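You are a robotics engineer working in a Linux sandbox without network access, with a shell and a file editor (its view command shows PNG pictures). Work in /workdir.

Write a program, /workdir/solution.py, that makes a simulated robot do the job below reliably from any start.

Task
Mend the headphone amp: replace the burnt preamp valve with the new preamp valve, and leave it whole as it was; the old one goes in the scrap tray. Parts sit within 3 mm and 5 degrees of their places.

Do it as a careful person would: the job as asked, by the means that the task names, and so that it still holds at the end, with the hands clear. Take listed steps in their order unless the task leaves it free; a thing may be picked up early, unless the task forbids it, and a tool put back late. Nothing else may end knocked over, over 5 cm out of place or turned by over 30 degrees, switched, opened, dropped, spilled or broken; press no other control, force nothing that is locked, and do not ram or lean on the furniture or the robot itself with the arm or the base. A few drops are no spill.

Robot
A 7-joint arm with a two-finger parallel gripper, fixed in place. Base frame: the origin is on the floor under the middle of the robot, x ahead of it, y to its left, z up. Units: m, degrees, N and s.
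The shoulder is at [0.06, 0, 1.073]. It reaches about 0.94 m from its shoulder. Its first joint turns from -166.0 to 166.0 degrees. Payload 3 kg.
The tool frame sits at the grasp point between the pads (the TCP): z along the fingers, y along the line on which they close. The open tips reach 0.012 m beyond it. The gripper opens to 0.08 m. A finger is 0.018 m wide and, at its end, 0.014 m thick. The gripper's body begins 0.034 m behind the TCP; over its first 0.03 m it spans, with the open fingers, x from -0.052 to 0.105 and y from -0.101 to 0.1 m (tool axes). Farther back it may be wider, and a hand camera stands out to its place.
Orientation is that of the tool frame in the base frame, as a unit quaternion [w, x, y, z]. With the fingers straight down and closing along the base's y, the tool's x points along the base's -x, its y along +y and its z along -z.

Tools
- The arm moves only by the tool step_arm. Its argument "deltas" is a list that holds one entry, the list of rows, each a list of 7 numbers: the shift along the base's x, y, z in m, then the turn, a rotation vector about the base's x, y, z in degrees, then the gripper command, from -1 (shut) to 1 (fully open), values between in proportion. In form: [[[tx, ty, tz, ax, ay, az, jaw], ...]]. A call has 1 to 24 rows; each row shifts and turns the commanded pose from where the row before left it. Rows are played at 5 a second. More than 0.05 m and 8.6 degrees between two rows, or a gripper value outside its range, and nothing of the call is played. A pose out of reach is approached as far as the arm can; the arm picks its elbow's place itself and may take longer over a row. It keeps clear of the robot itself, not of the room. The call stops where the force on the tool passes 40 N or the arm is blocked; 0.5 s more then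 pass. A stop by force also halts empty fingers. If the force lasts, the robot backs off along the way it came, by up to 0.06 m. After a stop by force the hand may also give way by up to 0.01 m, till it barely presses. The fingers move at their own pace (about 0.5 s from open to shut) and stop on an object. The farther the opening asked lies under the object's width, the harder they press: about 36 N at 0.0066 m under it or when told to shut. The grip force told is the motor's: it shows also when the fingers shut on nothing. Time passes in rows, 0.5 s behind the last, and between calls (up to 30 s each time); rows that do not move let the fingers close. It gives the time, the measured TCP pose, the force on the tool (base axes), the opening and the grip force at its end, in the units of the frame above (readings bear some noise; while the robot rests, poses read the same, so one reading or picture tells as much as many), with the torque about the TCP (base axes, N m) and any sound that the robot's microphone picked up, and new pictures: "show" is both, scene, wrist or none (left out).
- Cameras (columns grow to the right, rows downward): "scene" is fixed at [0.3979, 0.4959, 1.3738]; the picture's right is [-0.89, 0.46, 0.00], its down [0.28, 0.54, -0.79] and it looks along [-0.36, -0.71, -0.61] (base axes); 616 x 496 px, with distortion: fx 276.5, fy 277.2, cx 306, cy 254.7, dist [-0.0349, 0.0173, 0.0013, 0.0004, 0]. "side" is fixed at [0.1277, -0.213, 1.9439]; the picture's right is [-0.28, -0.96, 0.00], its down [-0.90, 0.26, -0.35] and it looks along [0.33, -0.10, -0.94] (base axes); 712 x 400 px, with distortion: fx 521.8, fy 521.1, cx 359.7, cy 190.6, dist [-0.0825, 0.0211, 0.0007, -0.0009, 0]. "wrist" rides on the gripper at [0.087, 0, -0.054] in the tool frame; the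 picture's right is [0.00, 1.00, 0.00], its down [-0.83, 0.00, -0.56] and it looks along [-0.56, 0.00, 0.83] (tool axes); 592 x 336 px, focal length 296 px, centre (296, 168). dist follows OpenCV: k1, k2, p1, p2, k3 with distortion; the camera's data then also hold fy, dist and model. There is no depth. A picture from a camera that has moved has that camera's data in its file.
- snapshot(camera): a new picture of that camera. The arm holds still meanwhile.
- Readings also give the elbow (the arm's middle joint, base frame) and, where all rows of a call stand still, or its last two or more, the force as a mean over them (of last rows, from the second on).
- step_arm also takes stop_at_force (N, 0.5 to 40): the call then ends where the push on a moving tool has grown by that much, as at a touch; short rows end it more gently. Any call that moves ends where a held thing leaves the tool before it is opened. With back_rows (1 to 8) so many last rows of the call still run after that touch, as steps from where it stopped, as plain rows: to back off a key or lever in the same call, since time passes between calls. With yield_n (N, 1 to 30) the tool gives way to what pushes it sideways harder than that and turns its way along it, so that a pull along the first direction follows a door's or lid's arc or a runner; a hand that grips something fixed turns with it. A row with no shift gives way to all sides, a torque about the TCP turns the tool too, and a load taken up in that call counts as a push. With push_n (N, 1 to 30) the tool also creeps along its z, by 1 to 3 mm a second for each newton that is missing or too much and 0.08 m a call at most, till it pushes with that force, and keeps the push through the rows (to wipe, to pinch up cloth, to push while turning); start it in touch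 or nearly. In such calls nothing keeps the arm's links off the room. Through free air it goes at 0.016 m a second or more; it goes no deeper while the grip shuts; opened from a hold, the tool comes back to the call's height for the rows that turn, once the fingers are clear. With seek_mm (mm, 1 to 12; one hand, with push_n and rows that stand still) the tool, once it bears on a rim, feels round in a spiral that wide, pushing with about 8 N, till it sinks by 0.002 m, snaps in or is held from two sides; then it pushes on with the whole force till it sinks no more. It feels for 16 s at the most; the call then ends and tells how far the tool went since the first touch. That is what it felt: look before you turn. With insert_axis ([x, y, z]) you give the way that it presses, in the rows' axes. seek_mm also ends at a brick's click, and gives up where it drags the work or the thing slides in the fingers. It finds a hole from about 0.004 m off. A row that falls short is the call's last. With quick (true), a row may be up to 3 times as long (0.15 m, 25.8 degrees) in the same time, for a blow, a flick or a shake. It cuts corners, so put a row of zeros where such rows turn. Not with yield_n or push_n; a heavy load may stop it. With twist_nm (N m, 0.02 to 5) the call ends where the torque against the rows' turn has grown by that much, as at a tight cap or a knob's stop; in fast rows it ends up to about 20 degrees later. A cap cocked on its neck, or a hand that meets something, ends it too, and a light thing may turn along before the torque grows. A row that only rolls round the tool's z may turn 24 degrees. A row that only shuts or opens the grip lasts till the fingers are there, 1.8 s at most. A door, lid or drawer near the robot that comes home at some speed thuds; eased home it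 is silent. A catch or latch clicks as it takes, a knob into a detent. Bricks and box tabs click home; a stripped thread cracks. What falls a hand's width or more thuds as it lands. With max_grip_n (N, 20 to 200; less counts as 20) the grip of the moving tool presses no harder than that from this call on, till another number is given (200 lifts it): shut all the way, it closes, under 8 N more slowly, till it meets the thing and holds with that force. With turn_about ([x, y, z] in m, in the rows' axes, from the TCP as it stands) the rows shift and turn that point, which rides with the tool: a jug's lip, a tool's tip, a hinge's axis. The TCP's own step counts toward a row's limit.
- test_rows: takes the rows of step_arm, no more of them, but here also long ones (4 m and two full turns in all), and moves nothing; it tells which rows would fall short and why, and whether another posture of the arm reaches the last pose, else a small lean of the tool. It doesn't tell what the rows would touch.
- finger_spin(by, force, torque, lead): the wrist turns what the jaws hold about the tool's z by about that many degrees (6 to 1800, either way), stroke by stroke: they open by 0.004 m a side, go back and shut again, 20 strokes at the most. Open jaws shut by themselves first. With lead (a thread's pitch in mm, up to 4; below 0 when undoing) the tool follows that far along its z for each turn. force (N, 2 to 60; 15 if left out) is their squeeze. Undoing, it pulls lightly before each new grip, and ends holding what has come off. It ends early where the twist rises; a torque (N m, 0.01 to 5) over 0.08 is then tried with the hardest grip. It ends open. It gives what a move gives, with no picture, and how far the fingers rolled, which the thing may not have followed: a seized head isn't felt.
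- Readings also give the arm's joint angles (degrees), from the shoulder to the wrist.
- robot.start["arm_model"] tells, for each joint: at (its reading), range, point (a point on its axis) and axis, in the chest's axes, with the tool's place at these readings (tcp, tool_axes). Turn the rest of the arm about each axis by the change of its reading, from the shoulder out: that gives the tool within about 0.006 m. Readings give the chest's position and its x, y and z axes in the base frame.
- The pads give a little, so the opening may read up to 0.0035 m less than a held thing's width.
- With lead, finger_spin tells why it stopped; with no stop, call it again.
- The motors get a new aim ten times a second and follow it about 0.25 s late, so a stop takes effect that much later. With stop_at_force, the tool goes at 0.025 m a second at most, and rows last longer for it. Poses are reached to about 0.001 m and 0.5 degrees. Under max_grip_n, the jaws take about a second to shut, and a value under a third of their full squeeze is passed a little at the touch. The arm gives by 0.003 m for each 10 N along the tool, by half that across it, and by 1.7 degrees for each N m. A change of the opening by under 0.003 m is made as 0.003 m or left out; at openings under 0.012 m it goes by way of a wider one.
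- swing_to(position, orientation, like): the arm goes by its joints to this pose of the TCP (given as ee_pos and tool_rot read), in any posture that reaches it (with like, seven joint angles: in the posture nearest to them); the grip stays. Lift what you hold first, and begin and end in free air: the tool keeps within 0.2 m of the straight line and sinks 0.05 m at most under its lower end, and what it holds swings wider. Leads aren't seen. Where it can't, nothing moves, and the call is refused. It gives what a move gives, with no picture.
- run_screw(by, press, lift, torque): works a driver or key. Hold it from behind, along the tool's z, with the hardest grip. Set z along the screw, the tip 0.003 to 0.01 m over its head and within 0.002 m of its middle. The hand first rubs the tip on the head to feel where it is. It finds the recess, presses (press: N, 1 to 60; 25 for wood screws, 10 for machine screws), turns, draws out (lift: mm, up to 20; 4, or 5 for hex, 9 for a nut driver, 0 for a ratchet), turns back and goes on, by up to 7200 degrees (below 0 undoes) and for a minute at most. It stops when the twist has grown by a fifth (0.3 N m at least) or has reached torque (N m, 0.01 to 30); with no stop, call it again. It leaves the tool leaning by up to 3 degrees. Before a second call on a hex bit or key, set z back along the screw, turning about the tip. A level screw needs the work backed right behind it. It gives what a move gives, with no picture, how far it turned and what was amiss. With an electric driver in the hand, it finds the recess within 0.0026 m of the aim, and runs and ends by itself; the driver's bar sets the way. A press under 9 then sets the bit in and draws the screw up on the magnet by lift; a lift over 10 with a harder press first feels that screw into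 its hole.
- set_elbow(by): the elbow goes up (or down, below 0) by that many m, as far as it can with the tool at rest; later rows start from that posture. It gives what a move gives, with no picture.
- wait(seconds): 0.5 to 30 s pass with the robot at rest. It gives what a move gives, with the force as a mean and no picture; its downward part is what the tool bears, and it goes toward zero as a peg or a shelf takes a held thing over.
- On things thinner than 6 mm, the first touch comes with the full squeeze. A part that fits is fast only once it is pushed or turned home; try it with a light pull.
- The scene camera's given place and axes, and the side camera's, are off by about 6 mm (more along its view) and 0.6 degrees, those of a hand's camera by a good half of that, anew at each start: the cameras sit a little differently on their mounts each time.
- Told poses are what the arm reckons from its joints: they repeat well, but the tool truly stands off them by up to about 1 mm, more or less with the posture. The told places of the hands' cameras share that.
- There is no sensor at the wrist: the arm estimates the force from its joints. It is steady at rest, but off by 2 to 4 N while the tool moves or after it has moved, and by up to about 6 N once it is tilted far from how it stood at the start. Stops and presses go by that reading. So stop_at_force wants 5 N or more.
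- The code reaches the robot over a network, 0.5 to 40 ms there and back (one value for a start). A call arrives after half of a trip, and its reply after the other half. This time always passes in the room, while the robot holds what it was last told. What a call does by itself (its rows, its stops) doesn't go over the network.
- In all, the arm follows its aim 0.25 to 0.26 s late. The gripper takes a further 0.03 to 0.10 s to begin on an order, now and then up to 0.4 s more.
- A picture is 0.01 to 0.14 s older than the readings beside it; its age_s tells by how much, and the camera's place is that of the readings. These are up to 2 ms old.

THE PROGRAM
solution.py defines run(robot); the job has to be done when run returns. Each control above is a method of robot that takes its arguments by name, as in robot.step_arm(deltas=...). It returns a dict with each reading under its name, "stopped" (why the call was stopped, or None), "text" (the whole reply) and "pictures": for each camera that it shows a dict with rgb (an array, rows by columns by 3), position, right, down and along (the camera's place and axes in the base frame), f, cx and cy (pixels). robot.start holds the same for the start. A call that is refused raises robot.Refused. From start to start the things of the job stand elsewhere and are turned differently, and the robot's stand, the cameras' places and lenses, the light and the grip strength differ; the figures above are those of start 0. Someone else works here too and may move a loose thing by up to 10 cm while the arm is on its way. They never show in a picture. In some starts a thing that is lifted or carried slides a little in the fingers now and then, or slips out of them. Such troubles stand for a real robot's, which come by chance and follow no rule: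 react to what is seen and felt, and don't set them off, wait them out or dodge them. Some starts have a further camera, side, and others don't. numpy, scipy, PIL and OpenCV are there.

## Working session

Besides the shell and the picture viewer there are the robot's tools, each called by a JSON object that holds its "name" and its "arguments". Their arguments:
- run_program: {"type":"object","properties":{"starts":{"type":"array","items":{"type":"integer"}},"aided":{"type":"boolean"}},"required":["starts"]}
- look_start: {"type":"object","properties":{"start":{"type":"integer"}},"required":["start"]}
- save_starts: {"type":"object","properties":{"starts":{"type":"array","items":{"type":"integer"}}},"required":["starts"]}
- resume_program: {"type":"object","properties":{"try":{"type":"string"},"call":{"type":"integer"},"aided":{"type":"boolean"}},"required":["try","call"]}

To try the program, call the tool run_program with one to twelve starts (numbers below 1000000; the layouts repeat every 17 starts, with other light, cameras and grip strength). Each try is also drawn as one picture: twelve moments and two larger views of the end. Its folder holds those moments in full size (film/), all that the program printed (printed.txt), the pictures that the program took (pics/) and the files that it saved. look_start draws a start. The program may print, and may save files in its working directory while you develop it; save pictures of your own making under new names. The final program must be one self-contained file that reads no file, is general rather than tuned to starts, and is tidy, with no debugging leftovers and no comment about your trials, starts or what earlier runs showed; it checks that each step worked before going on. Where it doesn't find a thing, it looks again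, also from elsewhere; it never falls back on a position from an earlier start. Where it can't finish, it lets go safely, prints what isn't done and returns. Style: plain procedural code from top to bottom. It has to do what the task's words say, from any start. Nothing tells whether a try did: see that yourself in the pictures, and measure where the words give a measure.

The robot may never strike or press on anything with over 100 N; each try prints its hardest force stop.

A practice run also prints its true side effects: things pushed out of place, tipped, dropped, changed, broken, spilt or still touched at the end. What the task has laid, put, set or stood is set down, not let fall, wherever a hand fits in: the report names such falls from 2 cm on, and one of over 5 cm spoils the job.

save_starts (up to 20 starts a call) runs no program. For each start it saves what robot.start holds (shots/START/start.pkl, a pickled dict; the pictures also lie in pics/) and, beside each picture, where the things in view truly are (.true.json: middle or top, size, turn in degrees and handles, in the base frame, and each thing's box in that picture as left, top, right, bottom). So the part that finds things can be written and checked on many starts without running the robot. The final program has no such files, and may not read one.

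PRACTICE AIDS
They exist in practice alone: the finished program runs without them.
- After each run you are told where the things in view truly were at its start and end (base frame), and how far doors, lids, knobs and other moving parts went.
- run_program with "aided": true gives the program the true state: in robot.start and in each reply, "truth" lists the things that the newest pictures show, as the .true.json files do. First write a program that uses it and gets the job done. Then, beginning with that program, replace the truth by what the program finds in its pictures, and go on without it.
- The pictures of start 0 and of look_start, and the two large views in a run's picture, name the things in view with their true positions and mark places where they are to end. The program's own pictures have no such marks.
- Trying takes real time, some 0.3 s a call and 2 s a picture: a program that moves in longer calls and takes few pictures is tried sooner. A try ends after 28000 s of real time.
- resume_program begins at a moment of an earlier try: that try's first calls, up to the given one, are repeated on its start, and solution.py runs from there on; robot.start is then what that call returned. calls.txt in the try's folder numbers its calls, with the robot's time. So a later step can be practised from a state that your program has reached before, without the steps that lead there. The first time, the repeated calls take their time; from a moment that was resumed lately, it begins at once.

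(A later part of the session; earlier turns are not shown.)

```bash
cd /workdir && cat > tmp/sheet48.py <<'E'
import sys,glob,cv2,numpy as np
d,lo,hi,out=sys.argv[1],int(sys.argv[2]),int(sys.argv[3]),sys.argv[4]
fs=[f for f in sorted(glob.glob(d+'/pics/*_wrist.png')) if lo<=int(f.split('/')[-1][:3])<=hi]
ims=[]
for f in fs:
    im=cv2.resize(cv2.imread(f),(395,224),interpolation=cv2.INTER_AREA)
    cv2.putText(im,f.split('/')[-1][:3],(3,16),0,0.6,(0,255,0),2); ims.append(im)
while len(ims)%4: ims.append(np.zeros_like(ims[0]))
cv2.imwrite(out,np.vstack([np.hstack(ims[i:i+4]) for i in range(0,len(ims),4)]))
print(len(fs))
E
python tmp/sheet48.py runs/025_start48 60 200 tmp/s48.png; cat src/b_vision.py
```

```text
25


# ---------------------------------------------------------------- pictures and models

# How far a fit may move a thing along, and turn it about, the axes of its frame (mm, degrees).
ON_BENCH = (30, 30, 0.03, 0.003, 0.003, 20)
FREE = (15, 15, 5, 10, 10, 20)
IN_FINGERS = (0.2, 0.02, 0.6, 0.01, 0.4, 0.01)
MOUNT_SLACK = (2, 2, 3, 0.2, 0.2, 0.2)


def camera(view):
    return view["tool"] @ S["mount"]


def project(view, cam, points):
    q = carry(inv(cam), points)
    return q[..., :2] / np.maximum(q[..., 2:], 1e-3) * view["f"] + view["centre"]


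def rays(view, pixels):
    along = np.c_[(pixels - view["centre"]) / view["f"], np.ones(len(pixels))]
    return unit(along) @ camera(view)[:3, :3].T


def sample(image, pixels):
    """Values of an image at an array of pixel positions; 0 outside of it."""
    grid = pixels.reshape(len(pixels), -1, 2).astype(np.float32)
    return cv2.remap(image, grid, None, cv2.INTER_LINEAR).reshape(pixels.shape[:-1] + image.shape[2:])


def scene(view, names):
    """Models and poses of these things, and of the fingers, when the picture was taken."""
    fingers = [view["tool"] @ yawed(a) @ pose((0, view["gap"] / 2, 0)) for a in (0, 180)]
    return ([(MODEL[n], where(n, view["tool"])) for n in names]
            + [(MODEL["finger"], T) for T in fingers])


def cast(bodies, eye, directions):
    """Distance to, and paint of, what each ray meets first."""
    depth = np.full(len(directions), np.inf)
    paint = np.full(len(directions), "table", dtype="U8")
    for model, T in bodies:
        origin, d = carry(inv(T), eye), directions @ T[:3, :3]
        for s in model:
            m = s["centre"] - origin
            near = np.flatnonzero(m @ m - (d @ m) ** 2 < s["radius"] ** 2)
            if len(near):
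                slope = d[near] @ s["planes"][:, :3].T + 1e-12
                t = -(s["planes"] @ [*origin, 1]) / slope
                enter = np.where(slope < 0, t, 0).max(1)
                hit = (enter < np.where(slope > 0, t, np.inf).min(1)) & (enter < depth[near])
                depth[near[hit]], paint[near[hit]] = enter[hit], s["paint"]
    return depth, paint


def outline(view, name):
    """Points on the visible borders between the paints of a thing and of what sits on it.

    Gives the points in the room, the borders' normals in the picture and the paints either side.
    """
    cam = camera(view)
    eye = cam[:3, 3]
    points, tangents = [], []
    for model, T in scene(view, riding_on(name))[:-2]:
        for s in model:
            facing = np.einsum("ekj,ej->ek", s["sides"], carry(inv(T), eye) - s["ends"][:, 0]) > 0
            sharp = (s["sides"][:, 0] * s["sides"][:, 1]).sum(1) < 0.5
            ends = carry(T, s["ends"][(facing[:, 0] != facing[:, 1]) | (facing.all(1) & sharp)])
            spans = np.diff(project(view, cam, ends), axis=1)[:, 0]
            length = np.linalg.norm(spans, axis=1).clip(0, 900)
            marks = np.arange(1, length.sum(), 1 if s["radius"] < 0.008 else 2.5)
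            i = np.searchsorted(length.cumsum(), marks)
            back = (length.cumsum()[i] - marks) / length[i]
            points.append(ends[i, 1] - back[:, None] * (ends[i, 1] - ends[i, 0]))
            tangents.append(unit(ends[i, 1] - ends[i, 0]))
    points, tangents = np.vstack(points), np.vstack(tangents)
    pixels = project(view, cam, points)
    inside = ((pixels > 4) & (pixels < np.array(view["rgb"].shape[1::-1]) - 5)).all(1)
    points, tangents, pixels = points[inside], tangents[inside], pixels[inside]
    normals = unit(project(view, cam, points + 1e-4 * tangents) - pixels)[:, ::-1] * [1, -1]
    depth, paint = cast(scene(view, PLACE), eye,
                        rays(view, np.vstack([pixels - normals, pixels + normals, pixels])))
    depth, paint = depth.reshape(3, -1), paint.reshape(3, -1)
    seen = ((depth[2] > np.linalg.norm(points - eye, axis=1) - 0.0015)
            & (paint != "finger").all(0) & (paint[0] != paint[1]))
    return points[seen], normals[seen], paint[:2, seen]


def find_edges(view, pixels, normals, paints, reach):
    """For each outline point, the offset along its normal to the matching edge, and its weight."""
    offsets = np.arange(-reach - 1.5, reach + 1.6, 0.5)
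    across = offsets[:, None, None] * normals[:, None, None]
    along = np.array([[-1], [0], [1]]) * (normals[:, ::-1] * [1, -1])[:, None, None]
    profile = sample(view["rgb"], pixels[:, None, None] + across + along).mean(2)
    change = (profile[:, 4:] - profile[:, :-4]) / (profile.mean(1, keepdims=True) + 8)
    offsets = offsets[3:-3]
    before, after = [np.array([LOG_RGB.get(p, np.full(3, np.nan)) for p in side]) for side in paints]
    known = np.linalg.norm(after - before, axis=1) > 0.7
    strength = np.linalg.norm(change, axis=2)
    strength[known] = np.einsum("nsc,nc->ns", change[known], unit((after - before)[known]))
    left, centre, right = strength[:, :-2], strength[:, 1:-1], strength[:, 2:]
    peaks = ((centre >= left) & (centre > right)) * np.sqrt(centre.clip(0, 0.8))
    rows = np.arange(len(pixels))
    expected = np.zeros(len(pixels))
    if reach > 4:  # the shift of the whole outline on which most points agree
        shifts = np.array([s for s in itertools.product(range(-reach, reach + 1), repeat=2)
                           if np.hypot(*s) <= reach])
        columns = np.rint(2 * (shifts @ normals.T + reach)).astype(int)
        votes = cv2.GaussianBlur(peaks, (9, 1), 2)[rows, columns]
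        expected = normals @ shifts[votes.sum(1).argmax()]
    best = (peaks * np.exp(-0.7 * ((offsets - expected[:, None]) / min(reach, 4)) ** 2)).argmax(1)
    a, b, c = left[rows, best], centre[rows, best], right[rows, best]
    between = 0.25 * np.clip((a - c) / np.minimum(a - 2 * b + c, -1e-6), -1, 1)
    return offsets[best] + between, (peaks[rows, best] > 0) * np.clip((b - 0.05) / 0.2, 0, 1)


def fit(name, views, slack, reaches, calibrate=False):
    """Move a thing (and the camera's mount) till its outline lies on the pictures' edges.

    Returns the share of the outline that is borne out.
    """
    frame, start = PLACE[name]
    pivot, mount = pose(carry(start, MIDDLE[name])), S["mount"]
    slack = np.array(slack + (MOUNT_SLACK if calibrate else ()), float)
    if name in ROUND and lean(start) < 30:
        slack[5] = 0.01

    def placed(x):
        return pivot @ pose(x[:3] / 1000, x[3:6]) @ inv(pivot) @ start

    def mounted(x):
        return mount @ pose(x[6:9] / 1000, x[9:]) if calibrate else mount

    def misses(x):
        found = []
        for view, own, target, normals, _ in matches:
            points = carry(where(frame, view["tool"]) @ placed(x), own)
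            pixels = project(view, view["tool"] @ mounted(x), points)
            found.append(((pixels - target) * normals).sum(1))
        return np.concatenate(found)

    x, stiffness = np.zeros(len(slack)), np.diag(slack ** -2.0)
    for reach in reaches:
        matches = []
        for view in views:
            points, normals, paints = outline(view, name)
            if len(points) > 10:
                pixels = project(view, camera(view), points)
                offsets, weights = find_edges(view, pixels, normals, paints, reach)
                matches.append((view, carry(inv(where(name, view["tool"])), points),
                                pixels + offsets[:, None] * normals, normals, weights))
        if not matches:
            return 0.0
        weights = np.concatenate([m[-1] for m in matches])
        for scale in (reach, reach / 2, reach / 3):
            miss = misses(x)
            J = np.column_stack([(misses(x + 0.01 * e) - miss) / 0.01 for e in np.eye(len(x))])
            weighted = J.T * (weights / (1 + (miss / scale) ** 2))
            x = x - np.linalg.solve(weighted @ J + stiffness, weighted @ miss + stiffness @ x)
        PLACE[name], S["mount"] = (frame, placed(x)), mounted(x)
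    return float(np.mean(weights * (np.abs(misses(x)) < 1.2)))


# ---------------------------------------------------------------- searching by colour

def tones(rgb):
    return (np.log(cv2.GaussianBlur(rgb, (0, 0), 0.8) + 8) @ TO_TONES.T).astype(np.float32)


def learn_bench_colour(views):
    """The bench is the commonest wooden colour in the pictures."""
    pixels = np.vstack([view["tones"][::4, ::4].reshape(-1, 3) for view in views])
    colour = np.array([4.6, 0.33, 0.46])
    for _ in range(12):
        weights = np.exp(-0.5 * (((pixels - colour) / (0.35, 0.05, 0.08)) ** 2).sum(1))
        colour = weights @ pixels / weights.sum()
    S["bench colour"] = colour


def likeness(colours, paint):
    """How much each colour looks like this paint (0 to 1)."""
    mean, spread = COLOUR[paint]
    return np.exp(-0.35 * (((colours - S["bench colour"] - mean) / spread) ** 2).sum(-1))


def colour_match(name, views):
    """How well a thing's paints agree with the pictures where it is thought to be (0 to 1)."""
    found = {}
    for view in views:
        pixels = project(view, camera(view), carry(where(name, view["tool"]), POINTS[name]))
        low, high = np.clip([pixels.min(0), pixels.max(0)], 1, np.array(view["rgb"].shape[1::-1]) - 2)
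        pixels = np.stack(np.meshgrid(*np.linspace(low, high, 50).T), -1).reshape(-1, 2)
        eye, directions = camera(view)[:3, 3], rays(view, pixels)
        depth, paints = cast(scene(view, PLACE), eye, directions)
        own = np.isfinite(depth) & (cast(scene(view, [name])[:1], eye, directions)[0] <= depth)
        if lean(where(name, view["tool"])) > 30:  # bright metal takes its colour from what it faces
            paints = np.select([paints == "lid", paints == "mirror"], ["mirror", "chrome"], paints)
        for paint in set(paints[own]) & set(COLOUR):
            colours = sample(view["tones"], pixels[own & (paints == paint)])
            found.setdefault(paint, []).extend(likeness(colours, paint))
    shares = [np.mean(like) + 0.02 for like in found.values() if len(like) > 20]
    return float(np.exp(np.mean(np.log(shares)))) if shares else 0.0


def backdrop(view, names):
    """Per pixel: how well the bench explains it, how well these things do, and if it is in view."""
    height, width = view["rgb"].shape[:2]
    grid = np.stack(np.meshgrid(np.arange(1, width, 3), np.arange(1, height, 3)), -1)
    depth, paints = cast(scene(view, names), camera(view)[:3, 3], rays(view, grid.reshape(-1, 2)))
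    depth, paints = [a.reshape(grid.shape[:2]).repeat(3, 0).repeat(3, 1) for a in (depth, paints)]
    depth, paints = [np.pad(a, (0, 2), "edge")[:height, :width] for a in (depth, paints)]
    bench = likeness(view["tones"], "table")
    things = np.isfinite(depth).astype(float)
    for paint in set(paints[np.isfinite(depth)]) & set(COLOUR) - {"table"}:
        things[paints == paint] = likeness(view["tones"][paints == paint], paint)
    in_view = cv2.erode((depth > 0.12).astype(np.float32), np.ones((9, 9)))
    return bench, things, in_view


def plan_grid(centre, radius, step):
    axis = np.arange(-radius, radius, step)
    return np.stack(np.meshgrid(centre[0] + axis, centre[1] + axis, indexing="ij"), -1)


def on_plane(view, image, grid, height):
    """A picture as it falls on a level plane."""
    points = np.dstack([grid, np.full(grid.shape[:2], height)])
    return sample(image.astype(np.float32), project(view, camera(view), points))


def spread_out(points, count):
    """Some of the points, as far from each other as can be."""
    chosen, distance = [], np.linalg.norm(points - points.mean(0), axis=1)
    for _ in range(count):
        chosen.append(points[distance.argmax()])
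        distance = np.minimum(distance, np.linalg.norm(points - chosen[-1], axis=1))
    return np.array(chosen)


def stencil(name, stance):
    """Points where each paint of a thing shows from above, and points on and around the whole."""
    bodies = [(MODEL[n], stance @ inv(where(name)) @ where(n)) for n in riding_on(name)]
    corners = carry(stance, POINTS[name])
    spots = np.linspace(corners.min(0) - 0.011, corners.max(0) + 0.011, 80)
    spots = np.stack(np.meshgrid(spots[:, 0], spots[:, 1], corners[:, 2].min()), -1).reshape(-1, 3)
    eye = corners.mean(0) + 5 * UP
    directions = unit(spots - eye)
    depth, paints = cast(bodies, eye, directions)
    hit = np.isfinite(depth)
    spots[hit] = eye + directions[hit] * depth[hit, None]
    paints[paints == "mirror"] = "lid"
    areas = {paint: paints == paint for paint in sorted(set(paints[hit]) - {"table"})}
    areas.update(whole=paints != "table", around=~hit)
    cores = {key: cv2.erode(area.reshape(80, 80).astype(np.uint8), np.ones((3, 3))).ravel() > 0
             for key, area in areas.items()}
    return {key: spread_out(spots[core], 24 if key in COLOUR else 60)
            for key, core in cores.items() if core.sum() > 12}


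def distinct(poses, count):
    """The first few of these poses that differ from each other."""
    found = []
    for T in poses:
        if len(found) < count and not any(close(T, F, 0.015, 25) for F in found):
            found.append(T)
    return found


def search(name, views, centre, radius, count):
    """The poses near the centre at which the thing's colours match best, in any of its stances."""
    extent = np.ptp(POINTS[name], axis=0).max()
    step = 0.004 if extent > 0.1 or radius > 0.3 else 0.0025
    pad = int(extent / step) + 8
    grid = plan_grid(centre, radius + pad * step, step)
    size = len(grid) - 2 * pad
    ground = relief(set(FIXTURES) - {name}) + (0 if name in FIXTURES else 9 * ~bench_top())
    ground = ground[cells(grid[pad:-pad, pad:-pad].reshape(-1, 2))].reshape(size, size)
    overlap = 1 if views is S["survey"] else len(views)  # how many of the pictures should show a place
    backdrops = [backdrop(view, [n for n in PLACE if n not in riding_on(name)]) for view in views]

    @functools.cache
    def picture(key, k):
        bench, things, in_view = backdrops[k]
        if key in COLOUR:
            like = likeness(views[k]["tones"], key) * (1 - 0.8 * things)
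        else:
            explained = np.maximum(bench, things)
            like = explained if key == "around" else (1 - explained) ** 2
        return np.dstack([like * in_view, in_view])

    @functools.cache
    def layer(key, height):
        seen = np.array([on_plane(view, picture(key, k), grid, height) for k, view in enumerate(views)])
        total = seen.sum(0)
        return seen.max(0) if key == "around" else total / np.maximum(total[..., 1:], overlap)

    poses = []
    for stance, symmetry in STANCES[name]:
        spots, peaks = stencil(name, stance), []
        buried = ground > carry(stance, MIDDLE[name])[2]
        for yaw in range(0, symmetry, 10):
            score = -99.0 * buried
            for key, points in spots.items():
                offsets = np.rint(carry(yawed(yaw), points)[:, :2] / step).astype(int) + pad
                mean = sum(layer(key, round(z / 0.006) * 0.006)[i:i + size, j:j + size]
                           for (i, j), z in zip(offsets, points[:, 2])) / len(points)
                like = (mean[..., 0] + 0.02) / (0.6 * mean[..., 1] + 0.4)
                score += np.log(like) / (len(spots) - 2 if key in COLOUR else 1)
            tops = np.argwhere(score == cv2.dilate(score, np.ones((9, 9))))
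            for i, j in tops[np.argsort(-score[tuple(tops.T)])[:count]]:
                peaks.append((score[i, j], pose((*grid[i + pad, j + pad], 0)) @ yawed(yaw) @ stance))
        poses += distinct([T for _, T in sorted(peaks, key=first, reverse=True)], count)
    return poses


def search_bars(name, views, centre, radius, count):
    """The poses near the centre, tilted any way, in which the guard's bars lie on thin black lines."""
    bars = [np.linspace(s["centre"] - (0.08, 0, 0), s["centre"] + (0.08, 0, 0), 7)
            for s in MODEL[name] if np.ptp(s["points"][:, 0]) > 0.1]
    ends = list(itertools.product((-0.086, 0.086), (-0.024, 0, 0.024), (0.004, 0.032, 0.06, 0.088)))
    own = np.vstack(bars + ends) - MIDDLE[name]
    blacks = []
    for view in views:
        bench, things, in_view = backdrop(view, set(PLACE) - {name})
        unexplained = (1 - bench) * (1 - things) * in_view
        blacks.append(np.float32(likeness(view["tones"], "black") * unexplained))

    def turns(x):
        return Rotation.from_euler("xyz", x[..., 3:], degrees=True)

    def merit(x, blur):
        axes = turns(x).as_matrix().transpose(0, 2, 1)
        points = own @ axes + x[:, None, :3]
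        total = -20 * (TABLE - points[..., 2].min(1)).clip(0) - (axes[:, 2, 2] < -0.3)
        for view, black in zip(views, blacks):
            fine, coarse = [cv2.GaussianBlur(black, (0, 0), b) for b in (blur, 3 * blur + 3)]
            total += sample(fine - coarse, project(view, camera(view), points)).mean(1)
        return total

    grid = plan_grid(centre, radius, 0.01)
    dark = sum(on_plane(view, cv2.blur(black, (25, 25)), grid, TABLE + 0.04)
               for view, black in zip(views, blacks))
    spots = grid.reshape(-1, 2)
    odds = dark.ravel().clip(0, 0.6) ** 2 * bench_top()[cells(spots)] + 1e-9
    chance = np.random.default_rng(0)
    x = np.c_[chance.choice(spots, 30000, p=odds / odds.sum()),
              chance.uniform((TABLE + 0.025, -105, -4, 0), (TABLE + 0.07, 105, 4, 180), (30000, 4))]
    x[::2, 2] += SEAT[name] * (relief(["amp"])[cells(x[::2])] > 0)
    for blur in np.geomspace(4, 1, 24):
        x = x[np.argsort(-merit(x, blur))[:int(100 * blur)]]
        jitter = chance.normal(size=(len(x), 16, 6)) * (0.0012, 0.0012, 0.0012, 2.5, 0.6, 1)
        tries = x[:, None] + jitter * blur
        tries[:, 0], tries[:, 1] = x, x + (0, 0, 0, 180, 0, 0)
        x = tries[np.arange(len(x)), merit(tries.reshape(-1, 6), blur).reshape(len(x), -1).argmax(1)]
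    return distinct([pose(best[:3], turns(best).as_rotvec(degrees=True)) @ pose(-MIDDLE[name])
                     for best in x[np.argsort(-merit(x, 1))]], 2 * count)


def agreement(name, views, slack, reaches=(9, 6, 4, 2, 2), calibrate=False):
    """Fit a thing to the pictures and tell how well edges and colours then agree (0 to 1)."""
    return fit(name, views, slack, reaches, calibrate) * colour_match(name, views) ** 0.5


def weigh(name, views, T):
    """The agreement that a thing reaches when fitted from this pose, and the pose that it comes to.

    A pose inside a fixture counts for nothing, and one in the air for little.
    """
    PLACE[name] = ("room", T)
    score = agreement(name, views, ON_BENCH if name in FIXTURES else FREE)
    fixtures = [(n, where(n)) for n in FIXTURES if n != name]
    if middle(name)[2] < TABLE + 0.005 or distance_to(fixtures, middle(name)[None], 0) < 0:
        return 0, where(name)
    afloat = max(0, distance_to(fixtures, carry(where(name), POINTS[name]), over_bench(name)))
    return score * np.exp(-(afloat / 0.02) ** 2), raised(where(name), max(0, -over_bench(name)))


def recognise(name, views, centre, radius, count=5):
    """Agreements and poses near the centre that may explain the pictures, the best first."""
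    poses = (search_bars if name == "guard" else search)(name, views, centre, radius, count)
    scored = [weigh(name, views, T) for T in poses]
    best = max(scored, key=first)[1]
    pivot = pose(carry(best, MIDDLE[name]))
    scored += [weigh(name, views, pivot @ yawed(turn) @ inv(pivot) @ best) for turn in (90, 180, 270)]
    return sorted(scored, key=first, reverse=True)
```

View /workdir/tmp/s48.png

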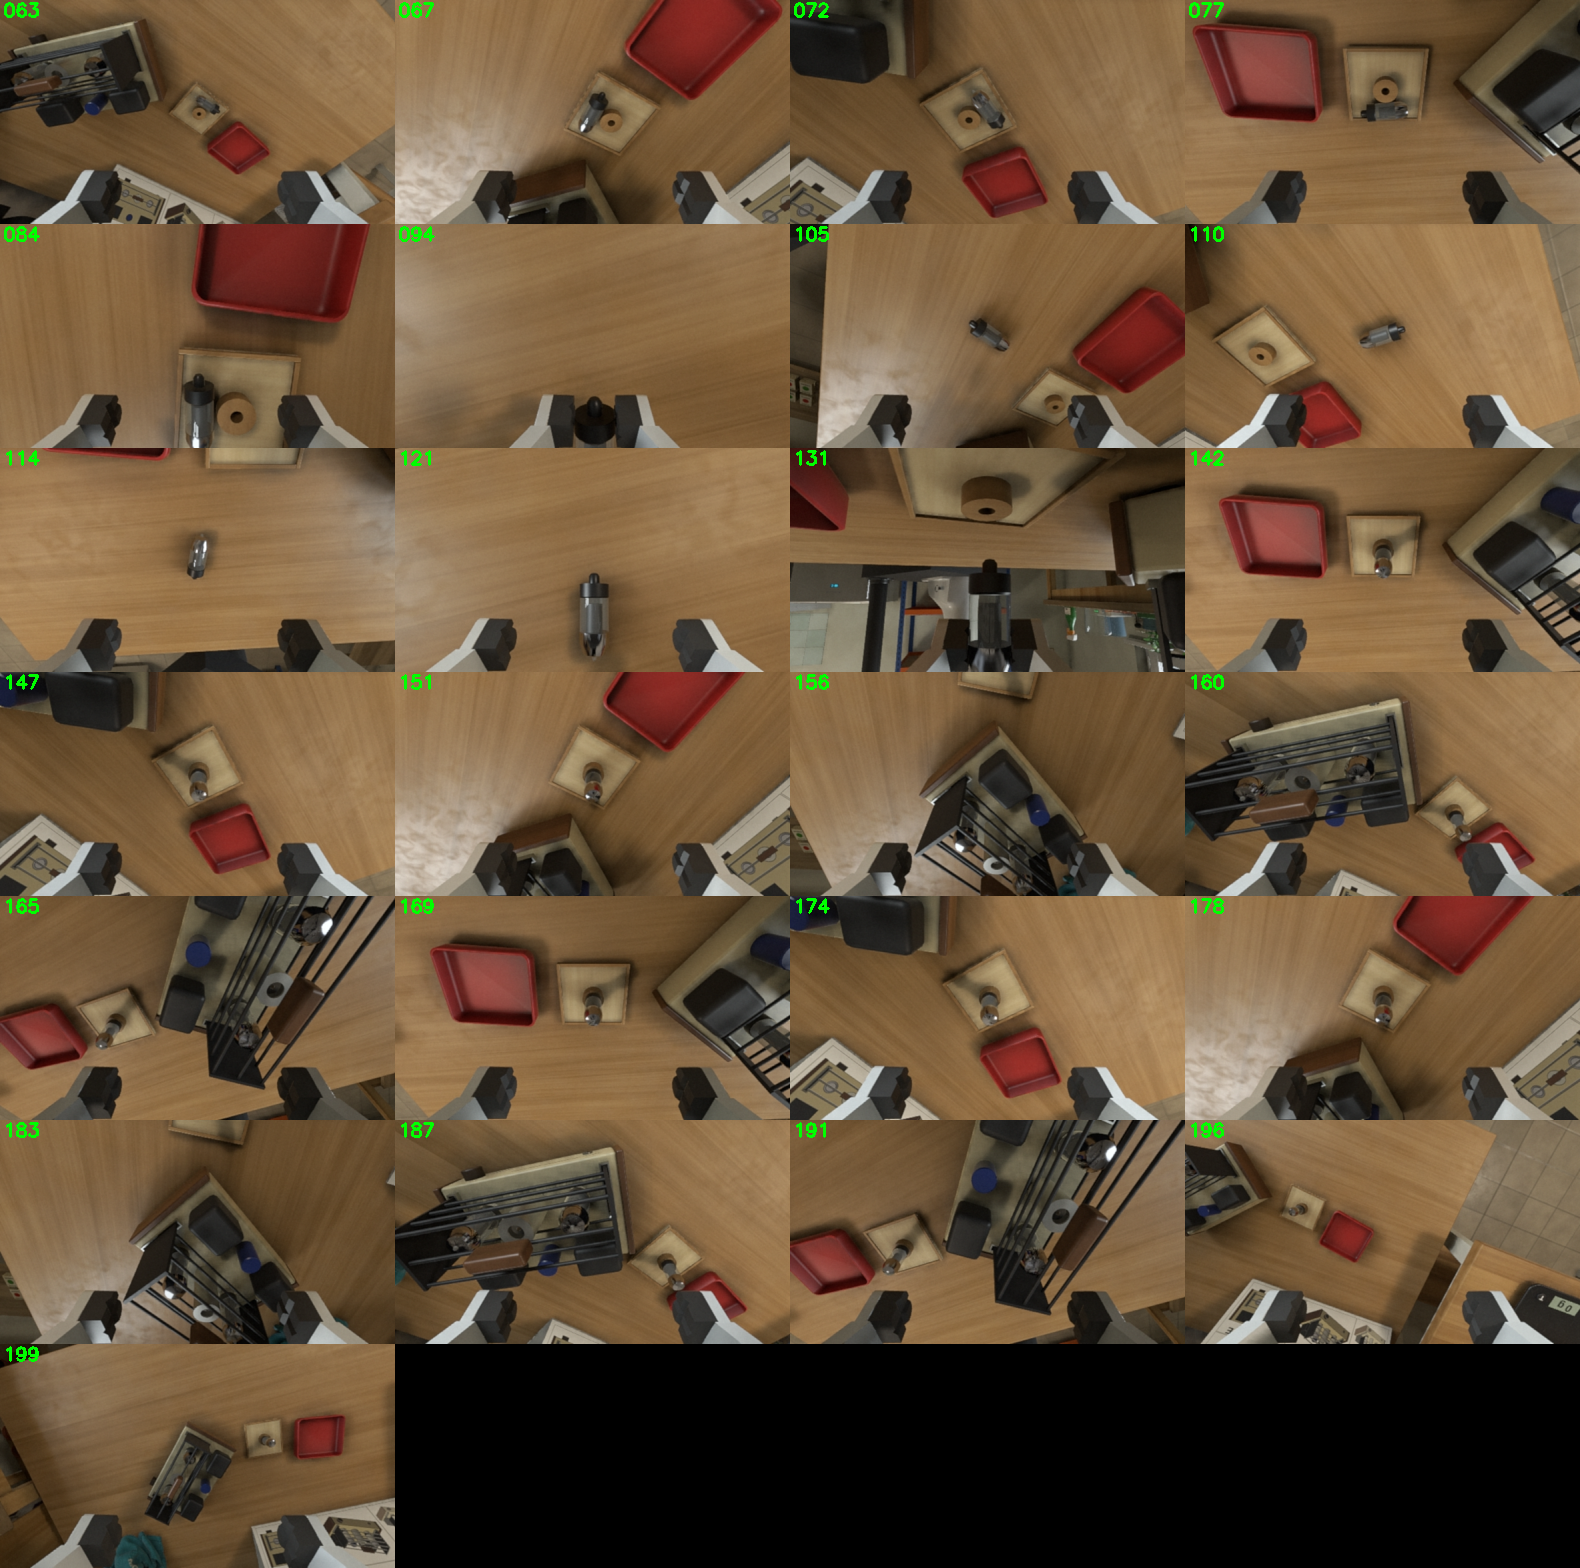

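```bash
cd /workdir && cat sh.py; ls tmp | head -100; cat runs/025_start48/pics/142_wrist.json; python tmp/sheet48.py runs/025_start48 196 330 tmp/s48b.png; cat src/c_arm.py
```

```text
import sys,pickle,traceback
src=open('final.py').read(); exec(src)
np.set_printoptions(precision=2, suppress=True, linewidth=170)
def vload(run,n,state=True):
    d=pickle.load(open(f'{run}/v{n:03d}.pkl','rb')); d['rgb']=d['rgb'].astype('f4'); d['tones']=tones(d['rgb'])
    if state:
        PLACE.clear(); PLACE.update(d['PLACE']); S['mount']=d['mount']; S['tool']=d['tool']; S['bench colour']=d['bench']
    return d
def draw(view,names,sc=2):
    im=cv2.resize((255*(view['rgb'][...,::-1]/255)**.8).astype('u1'),None,fx=sc,fy=sc,interpolation=cv2.INTER_CUBIC)
    for k in names:
        try:
            for u in project(view,camera(view),outline(view,k)[0]): cv2.circle(im,tuple(np.round((u+.5)*sc-.5).astype(int)),0 if sc<4 else 1,(0,255,0),-1)
        except Exception: pass
    return im
def crop(view,name,sc=4,w=400,h=400,ov=True):
    im=np.pad(draw(view,[name] if ov else [],sc),((h,h),(w,w),(0,0))); c=(project(view,camera(view),carry(where(name,view['tool']),MIDDLE[name])).clip(0,[592,336])*sc).astype(int)+[w,h]
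    return im[c[1]-h//2:c[1]+h//2,c[0]-w//2:c[0]+w//2]
def tile(ims,cols,out='tmp/m.png'):
    ims=list(ims)
    while len(ims)%cols: ims.append(np.zeros_like(ims[0]))
    cv2.imwrite(out,np.vstack([np.hstack(ims[i:i+cols]) for i in range(0,len(ims),cols)]))

def setup(run,n):
    """state as at picture n of a run, with the chart of the pictures so far"""
    st=pickle.load(open('shots/0/start.pkl','rb')); note(st)
    S['arm']={k: np.array(v) for k,v in st["arm_model"].items()}; S['chest']=np.array(st['chest position']); S['shoulder']=S['chest']+S['arm']['point'][1]
    S['plan']=plan_grid((0.4,0),0.9,CELL); S['chart']=np.zeros(S['plan'].shape,'f4'); S['shunned']=[]; S['votes']=0.0; S['bumps']=[]; S['unsure']=set(); S['side moves']=0
    vs=[vload(run,k,False) for k in range(n+1)]; vload(run,n); S['survey']=vs[:4]; S['gap']=.08
    chart([v for v in vs if v['gap']>.07]); return vs
A
B
a.png
a.txt
b.png
b.txt
c.png
chk22.png
chk26.png
chk27.png
d1.pkl
d1.py
d2.pkl
d2.py
d3.pkl
d3.py
d4.py
d5.py
d6.py
dA.txt
dB.txt
deck.py
e1.py
e2.py
e3.py
e4.py
e5.py
e6.py
e7.py
e8.py
e9.py
ed.py
fail_013_start16_2.pkl
inhand.pkl
m.png
mc.py
mcA.txt
mcB.txt
o1
o2
old
s48.png
sheet48.py
showfail.py
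tidy.py
{"position": [0.5671, 0.5046, 0.9855], "right": [0.6462, -0.7632, 0.0024], "down": [-0.6605, -0.5576, 0.5027], "along": [-0.3824, -0.3264, -0.8645], "f": 295.5, "cx": 296.0, "cy": 168.0, "age_s": 0.025}30


# ---------------------------------------------------------------- the arm

CRUISE = 1.05  # height at which the empty hand crosses the bench
SLOW_BELOW = 0.92  # height from which on it feels its way down
CELL = 0.005   # of the plan of the bench


def note(reply):
    w, *xyz = reply["tool_rot"]
    S["tool"] = pose(reply["ee_pos"], Rotation.from_quat([*xyz, w]).as_rotvec(degrees=True))
    S["gap"] = reply["finger_gap"]
    return reply


def forward(joints):
    """The tool's pose at these joint angles, with each joint's axis and place."""
    arm, T = S["arm"], pose(S["chest"])
    axes, points = [], []
    for axis, point, angle in zip(arm["axis"], arm["point"], joints - arm["at"]):
        axes.append(T[:3, :3] @ axis)
        points.append(carry(T, point))
        link = pose(turn=axis * angle)
        link[:3, 3] = point - link[:3, :3] @ point
        T = T @ link
    tool = pose(arm["tcp"])
    tool[:3, :3] = arm["tool_axes"].T
    return T @ tool, np.array(axes), np.array(points)


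def posture(T):
    """The elbow-up joint angles for a pose of the tool, and their least distance from a stop."""
    limits = S["arm"]["range"]
    joints = np.array([heading(T[:3, 3] - S["shoulder"]), 20, 0, 115, 0, 45, 0])
    twist = Rotation.from_matrix(forward(joints)[0][:3, :3].T @ T[:3, :3]).as_quat()
    joints[6] = 2 * heading(twist[[3, 2]])
    for _ in range(40):
        now, axes, points = forward(joints)
        error = np.r_[(T - now)[:3, 3], 0.3 * np.radians(turn_between(now, T))]
        J = np.vstack([np.cross(axes, now[:3, 3] - points).T, 0.3 * axes.T])
        J[:, 2] = 0
        change = J.T @ np.linalg.solve(J @ J.T + 1e-4 * np.eye(6), error)
        joints += np.degrees(change / max(1, np.abs(change).max() / 0.4))
        if np.linalg.norm(error) < 0.001:
            joints[6] = (joints[6] - limits[6].mean() + 180) % 360 - 180 + limits[6].mean()
            return joints, np.minimum(joints - limits[:, 0], limits[:, 1] - joints).min()
    return joints, 0


def wrist_angle(T):
    return posture(T)[0][6]


def play(rows, **options):
    """Play rows of the arm; tells why they were stopped, if they were."""
    for i in range(0, len(rows), 24):
        reply = note(S["robot"].step_arm(deltas=[rows[i:i + 24]], **options))
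        if reply["stopped"]:
            return reply["stopped"]
    return None


def still(count):
    return [[0, 0, 0, 0, 0, 0, S["jaw"]]] * count


def glide(*path, step=0.04, **options):
    """Move the tool in straight lines through these poses."""
    rows = []
    for A, B in zip((S["tool"],) + path, path):
        shift, turn = (B - A)[:3, 3], turn_between(A, B)
        count = int(max(np.linalg.norm(shift) / step, np.linalg.norm(turn) / 7)) + 1
        rows += [[*map(float, np.r_[shift, turn] / count), S["jaw"]]] * count
    return play(rows, **options)


def set_jaws(opening):
    S["jaw"] = float(np.clip(opening / 0.04 - 1, -1, 1))
    play(still(3), max_grip_n=30)


def at_cruise(T):
    return raised(T, max(0, CRUISE - T[2, 3]))


def route(goal, *vias):
    """Poses on the straight way to the goal, which turn as the joints would, clear of their stops."""
    start, end = posture(S["tool"])[0], posture(goal)[0]
    corners = np.array([S["tool"][:3, 3], *vias, goal[:3, 3]])
    way = np.r_[0, np.linalg.norm(np.diff(corners, axis=0), axis=1).cumsum()]
    path = []
    for share in np.linspace(0, 1, int(max(way[-1] / 0.015, np.abs(end - start).max() / 5)) + 2):
        path.append(forward(start + share * (end - start))[0])
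        path[-1][:3, 3] = [np.interp(share * way[-1], way, line) for line in corners.T]
    return path


def detour(start, end, heights):
    """The point by way of which the held thing passes over the least that stands on the bench."""
    unhandy = np.abs(np.linalg.norm(S["plan"] - S["shoulder"][:2], axis=2) - 0.6) > 0.2
    risk = cv2.dilate(heights, disc(0.05 if held() == "guard" else 0.01)) - TABLE + unhandy
    spots = plan_grid((0, 0), 0.3, 0.03).reshape(-1, 2)
    vias = (start + end) / 2 + np.c_[spots, np.zeros(len(spots))]
    cost = sum(np.linalg.norm(vias - tip, axis=1) * (0.02 + risk[cells(tip + share * (vias - tip))])
               for tip in (start, end) for share in np.linspace(0, 1, 20))
    return vias[np.argmin(cost + 1e-3 * np.linalg.norm(spots, axis=1))]


def travel(goal):
    """Rise, swing over into the elbow-up posture for the goal, and come down; an empty hand opens."""
    there = at_cruise(goal)
    stopped = glide(at_cruise(S["tool"])) if S["tool"][2, 3] < CRUISE - 0.005 else None
    if not stopped:
        *xyz, w = Rotation.from_matrix(there[:3, :3]).as_quat().tolist()
        try:
            stopped = note(S["robot"].swing_to(position=there[:3, 3].tolist(), orientation=[w, *xyz],
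                                               like=posture(there)[0].tolist()))["stopped"]
        except S["robot"].Refused:
            stopped = glide(*route(there))
    if not held():
        S["jaw"] = 1.0
    check_arrival(goal, stopped or glide(goal))


def ferry(goal, over_deck=False):
    """Carry the held thing to over a pose of the tool, no higher than it takes to clear the rest.

    The way between the socket and the amp's front is level, and is known to clear the amp.
    """
    heights = skyline([held()] + riding_on("amp") * over_deck)
    path = route(goal) if over_deck else route(goal, detour(S["tool"][:3, 3], goal[:3, 3], heights))
    swept = [wires(wrist_at(T) + hand_at(T, S["gap"]) + [(held(), where(held(), T))]) for T in path]
    lifts = np.array([0.02 + np.max(heights[cells(p)] - p[:, 2]) for p in swept])
    no_lower = slice(None) if over_deck else [0, -1]
    lifts[no_lower] = lifts[no_lower].clip(0)
    levels, steps = lifts + [T[2, 3] for T in path], np.arange(len(path))
    levels = np.max(levels - 0.015 * (np.abs(steps - steps[:, None]) - 1).clip(0), axis=1)
    path = [raised(T, z - T[2, 3]) for T, z in zip(path, levels)]
    check_arrival(path[-1], glide(*path, step=0.022))


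def check_arrival(goal, stopped):
    check_hold()
    if stopped:
        raise Trouble(f"the arm was {stopped}")
    if not close(S["tool"], goal, 0.01, 4):
        raise Trouble("the arm fell short")


def check_hold():
    """If what was held has left the fingers, note where that happened."""
    name = held()
    if name and S["gap"] < S["width"] - 0.006:
        PLACE[name] = ("room", where(name))
        doubt(name)
        raise Trouble(f"the {TITLE[name]} slipped out of the fingers")


# ---------------------------------------------------------------- room to move

def wire(model):
    """Points along the edges of a model."""
    return np.vstack([np.linspace(a, b, int(np.linalg.norm(b - a) / s["radius"] * 10) + 2)
                      for s in model for a, b in s["ends"]])


WIRE = {name: wire(MODEL[name]) for name in ("wrist", "hand", "jaw", *SEAT)}


def hand_at(tool, opening):
    return [("hand", tool)] + [("jaw", tool @ yawed(a) @ pose((0, opening / 2, 0))) for a in (0, 180)]


def wrist_at(tool):
    _, axes, points = forward(posture(tool)[0])
    return [("wrist", pose(points[5], Rotation.align_vectors(axes[5], UP)[0].as_rotvec(degrees=True)))]


def wires(bodies):
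    return np.vstack([carry(T, WIRE[name]) for name, T in bodies])


def distance_to(bodies, points, limit):
    """The least distance from points to bodies (below 0 inside one), up to a limit."""
    for name, T in bodies:
        own = carry(inv(T), points)
        own = own[((own > POINTS[name].min(0) - limit) & (own < POINTS[name].max(0) + limit)).all(1)]
        for s in MODEL[name] if len(own) else ():
            near = own[np.linalg.norm(own - s["centre"], axis=1) < s["radius"] + limit]
            if len(near):
                limit = min(limit, (near @ s["planes"][:, :3].T + s["planes"][:, 3]).max(1).min())
    return limit


def chart(views):
    """Add to the plan of the bench where it has been seen, and where seen bare."""
    for view in views:
        bench, _, in_view = backdrop(view, riding_on("tool")[1:])
        seen = on_plane(view, np.dstack([bench * in_view, in_view]), S["plan"], TABLE)
        S["chart"] = np.maximum(S["chart"], seen)
    bare, seen = np.moveaxis(cv2.blur(S["chart"], (3, 3)), 2, 0)
    S["bare"] = bare > 0.4
    S["blocked"] = cv2.morphologyEx(((seen > 0.5) & ~S["bare"]).astype(np.uint8),
                                    cv2.MORPH_OPEN, np.ones((27, 27)))


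def cells(points):
    """The rows and columns of the plan's cells under these points."""
    indices = np.rint((points[:, :2] - S["plan"][0, 0]) / CELL).astype(int)
    return tuple(indices.clip(0, len(S["plan"]) - 1).T)


def disc(radius):
    return cv2.getStructuringElement(cv2.MORPH_ELLIPSE, (2 * round(radius / CELL) + 1,) * 2)


def relief(names):
    """Per cell of the plan, the height that these things reach there, or 0."""
    heights = np.zeros(S["plan"].shape[:2], np.float32)
    for name in names:
        for s in MODEL[name]:
            points = carry(where(name), s["points"])
            rim = cv2.convexHull(np.int32(cells(points)[::-1]).T.copy())
            heights = np.maximum(heights, cv2.fillConvexPoly(0 * heights, rim, points[:, 2].max()))
    return heights


def bench_top():
    """The cells of the plan that may lie on the bench."""
    wide = cv2.morphologyEx(np.uint8(S["bare"]), cv2.MORPH_OPEN, disc(0.02)) | (relief(FIXTURES) > 0)
    return cv2.morphologyEx(wide, cv2.MORPH_CLOSE, disc(0.04)) > 0


def skyline(apart_from):
    """Per cell of the plan, the height to keep above; what is neither known nor bare counts 12 cm."""
    unknown = cv2.dilate(relief(PLACE), disc(0.06)) == 0
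    strange = cv2.morphologyEx(np.uint8(unknown & ~S["bare"]), cv2.MORPH_OPEN, disc(0.01))
    heights = np.maximum(relief(set(PLACE) - set(apart_from)), TABLE + np.where(strange, 0.12, 0.012))
    return cv2.dilate(heights, disc(0.015))


def overhang(points):
    """The share of these points that lie low over something large that is not the bare bench."""
    off_amp = np.linalg.norm(points[:, :2] - middle("amp")[:2], axis=1) > 0.2
    return np.mean(S["blocked"][cells(points)] * (points[:, 2] < CRUISE - 0.03) * off_amp)


def room_around(parts, apart_from, wanted):
    """The least gap, up to 4 cm, from parts of the arm to bench and things; 0 if less than wanted."""
    points = wires(parts)
    others = [(n, where(n)) for n in PLACE if n not in (apart_from, held())]
    room = min(points[:, 2].min() - TABLE, 0.04)
    if room > wanted:
        room = distance_to(others, points, room)
    if room > wanted:
        room = distance_to(parts, np.vstack([carry(T, POINTS[n]) for n, T in others]), room)
    return room * (room > wanted)


def awkwardness(tool, opening, apart_from=None, wanted=0.0015):
    """A cost for coming down to a pose of the hand; infinite if it would touch or is out of reach."""
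    parts = hand_at(tool, opening)
    room = room_around(parts, apart_from, wanted)
    margin = min(posture(T)[1] for T in (tool, at_cruise(tool))) if room else 0
    way_down = [("hand", raised(tool, height)) for height in (0.02, 0.05)]
    if margin < 10 or not room_around(way_down + wrist_at(tool), apart_from, 0.005):
        return np.inf
    bumps = sum(np.linalg.norm((B - tool)[:2, 3]) < 0.02 and np.linalg.norm(turn_between(B, tool)) < 25
                for B in S["bumps"])
    return 0.008 / room + 30 / margin + 30 * overhang(wires(parts)) + 5 * bumps
```

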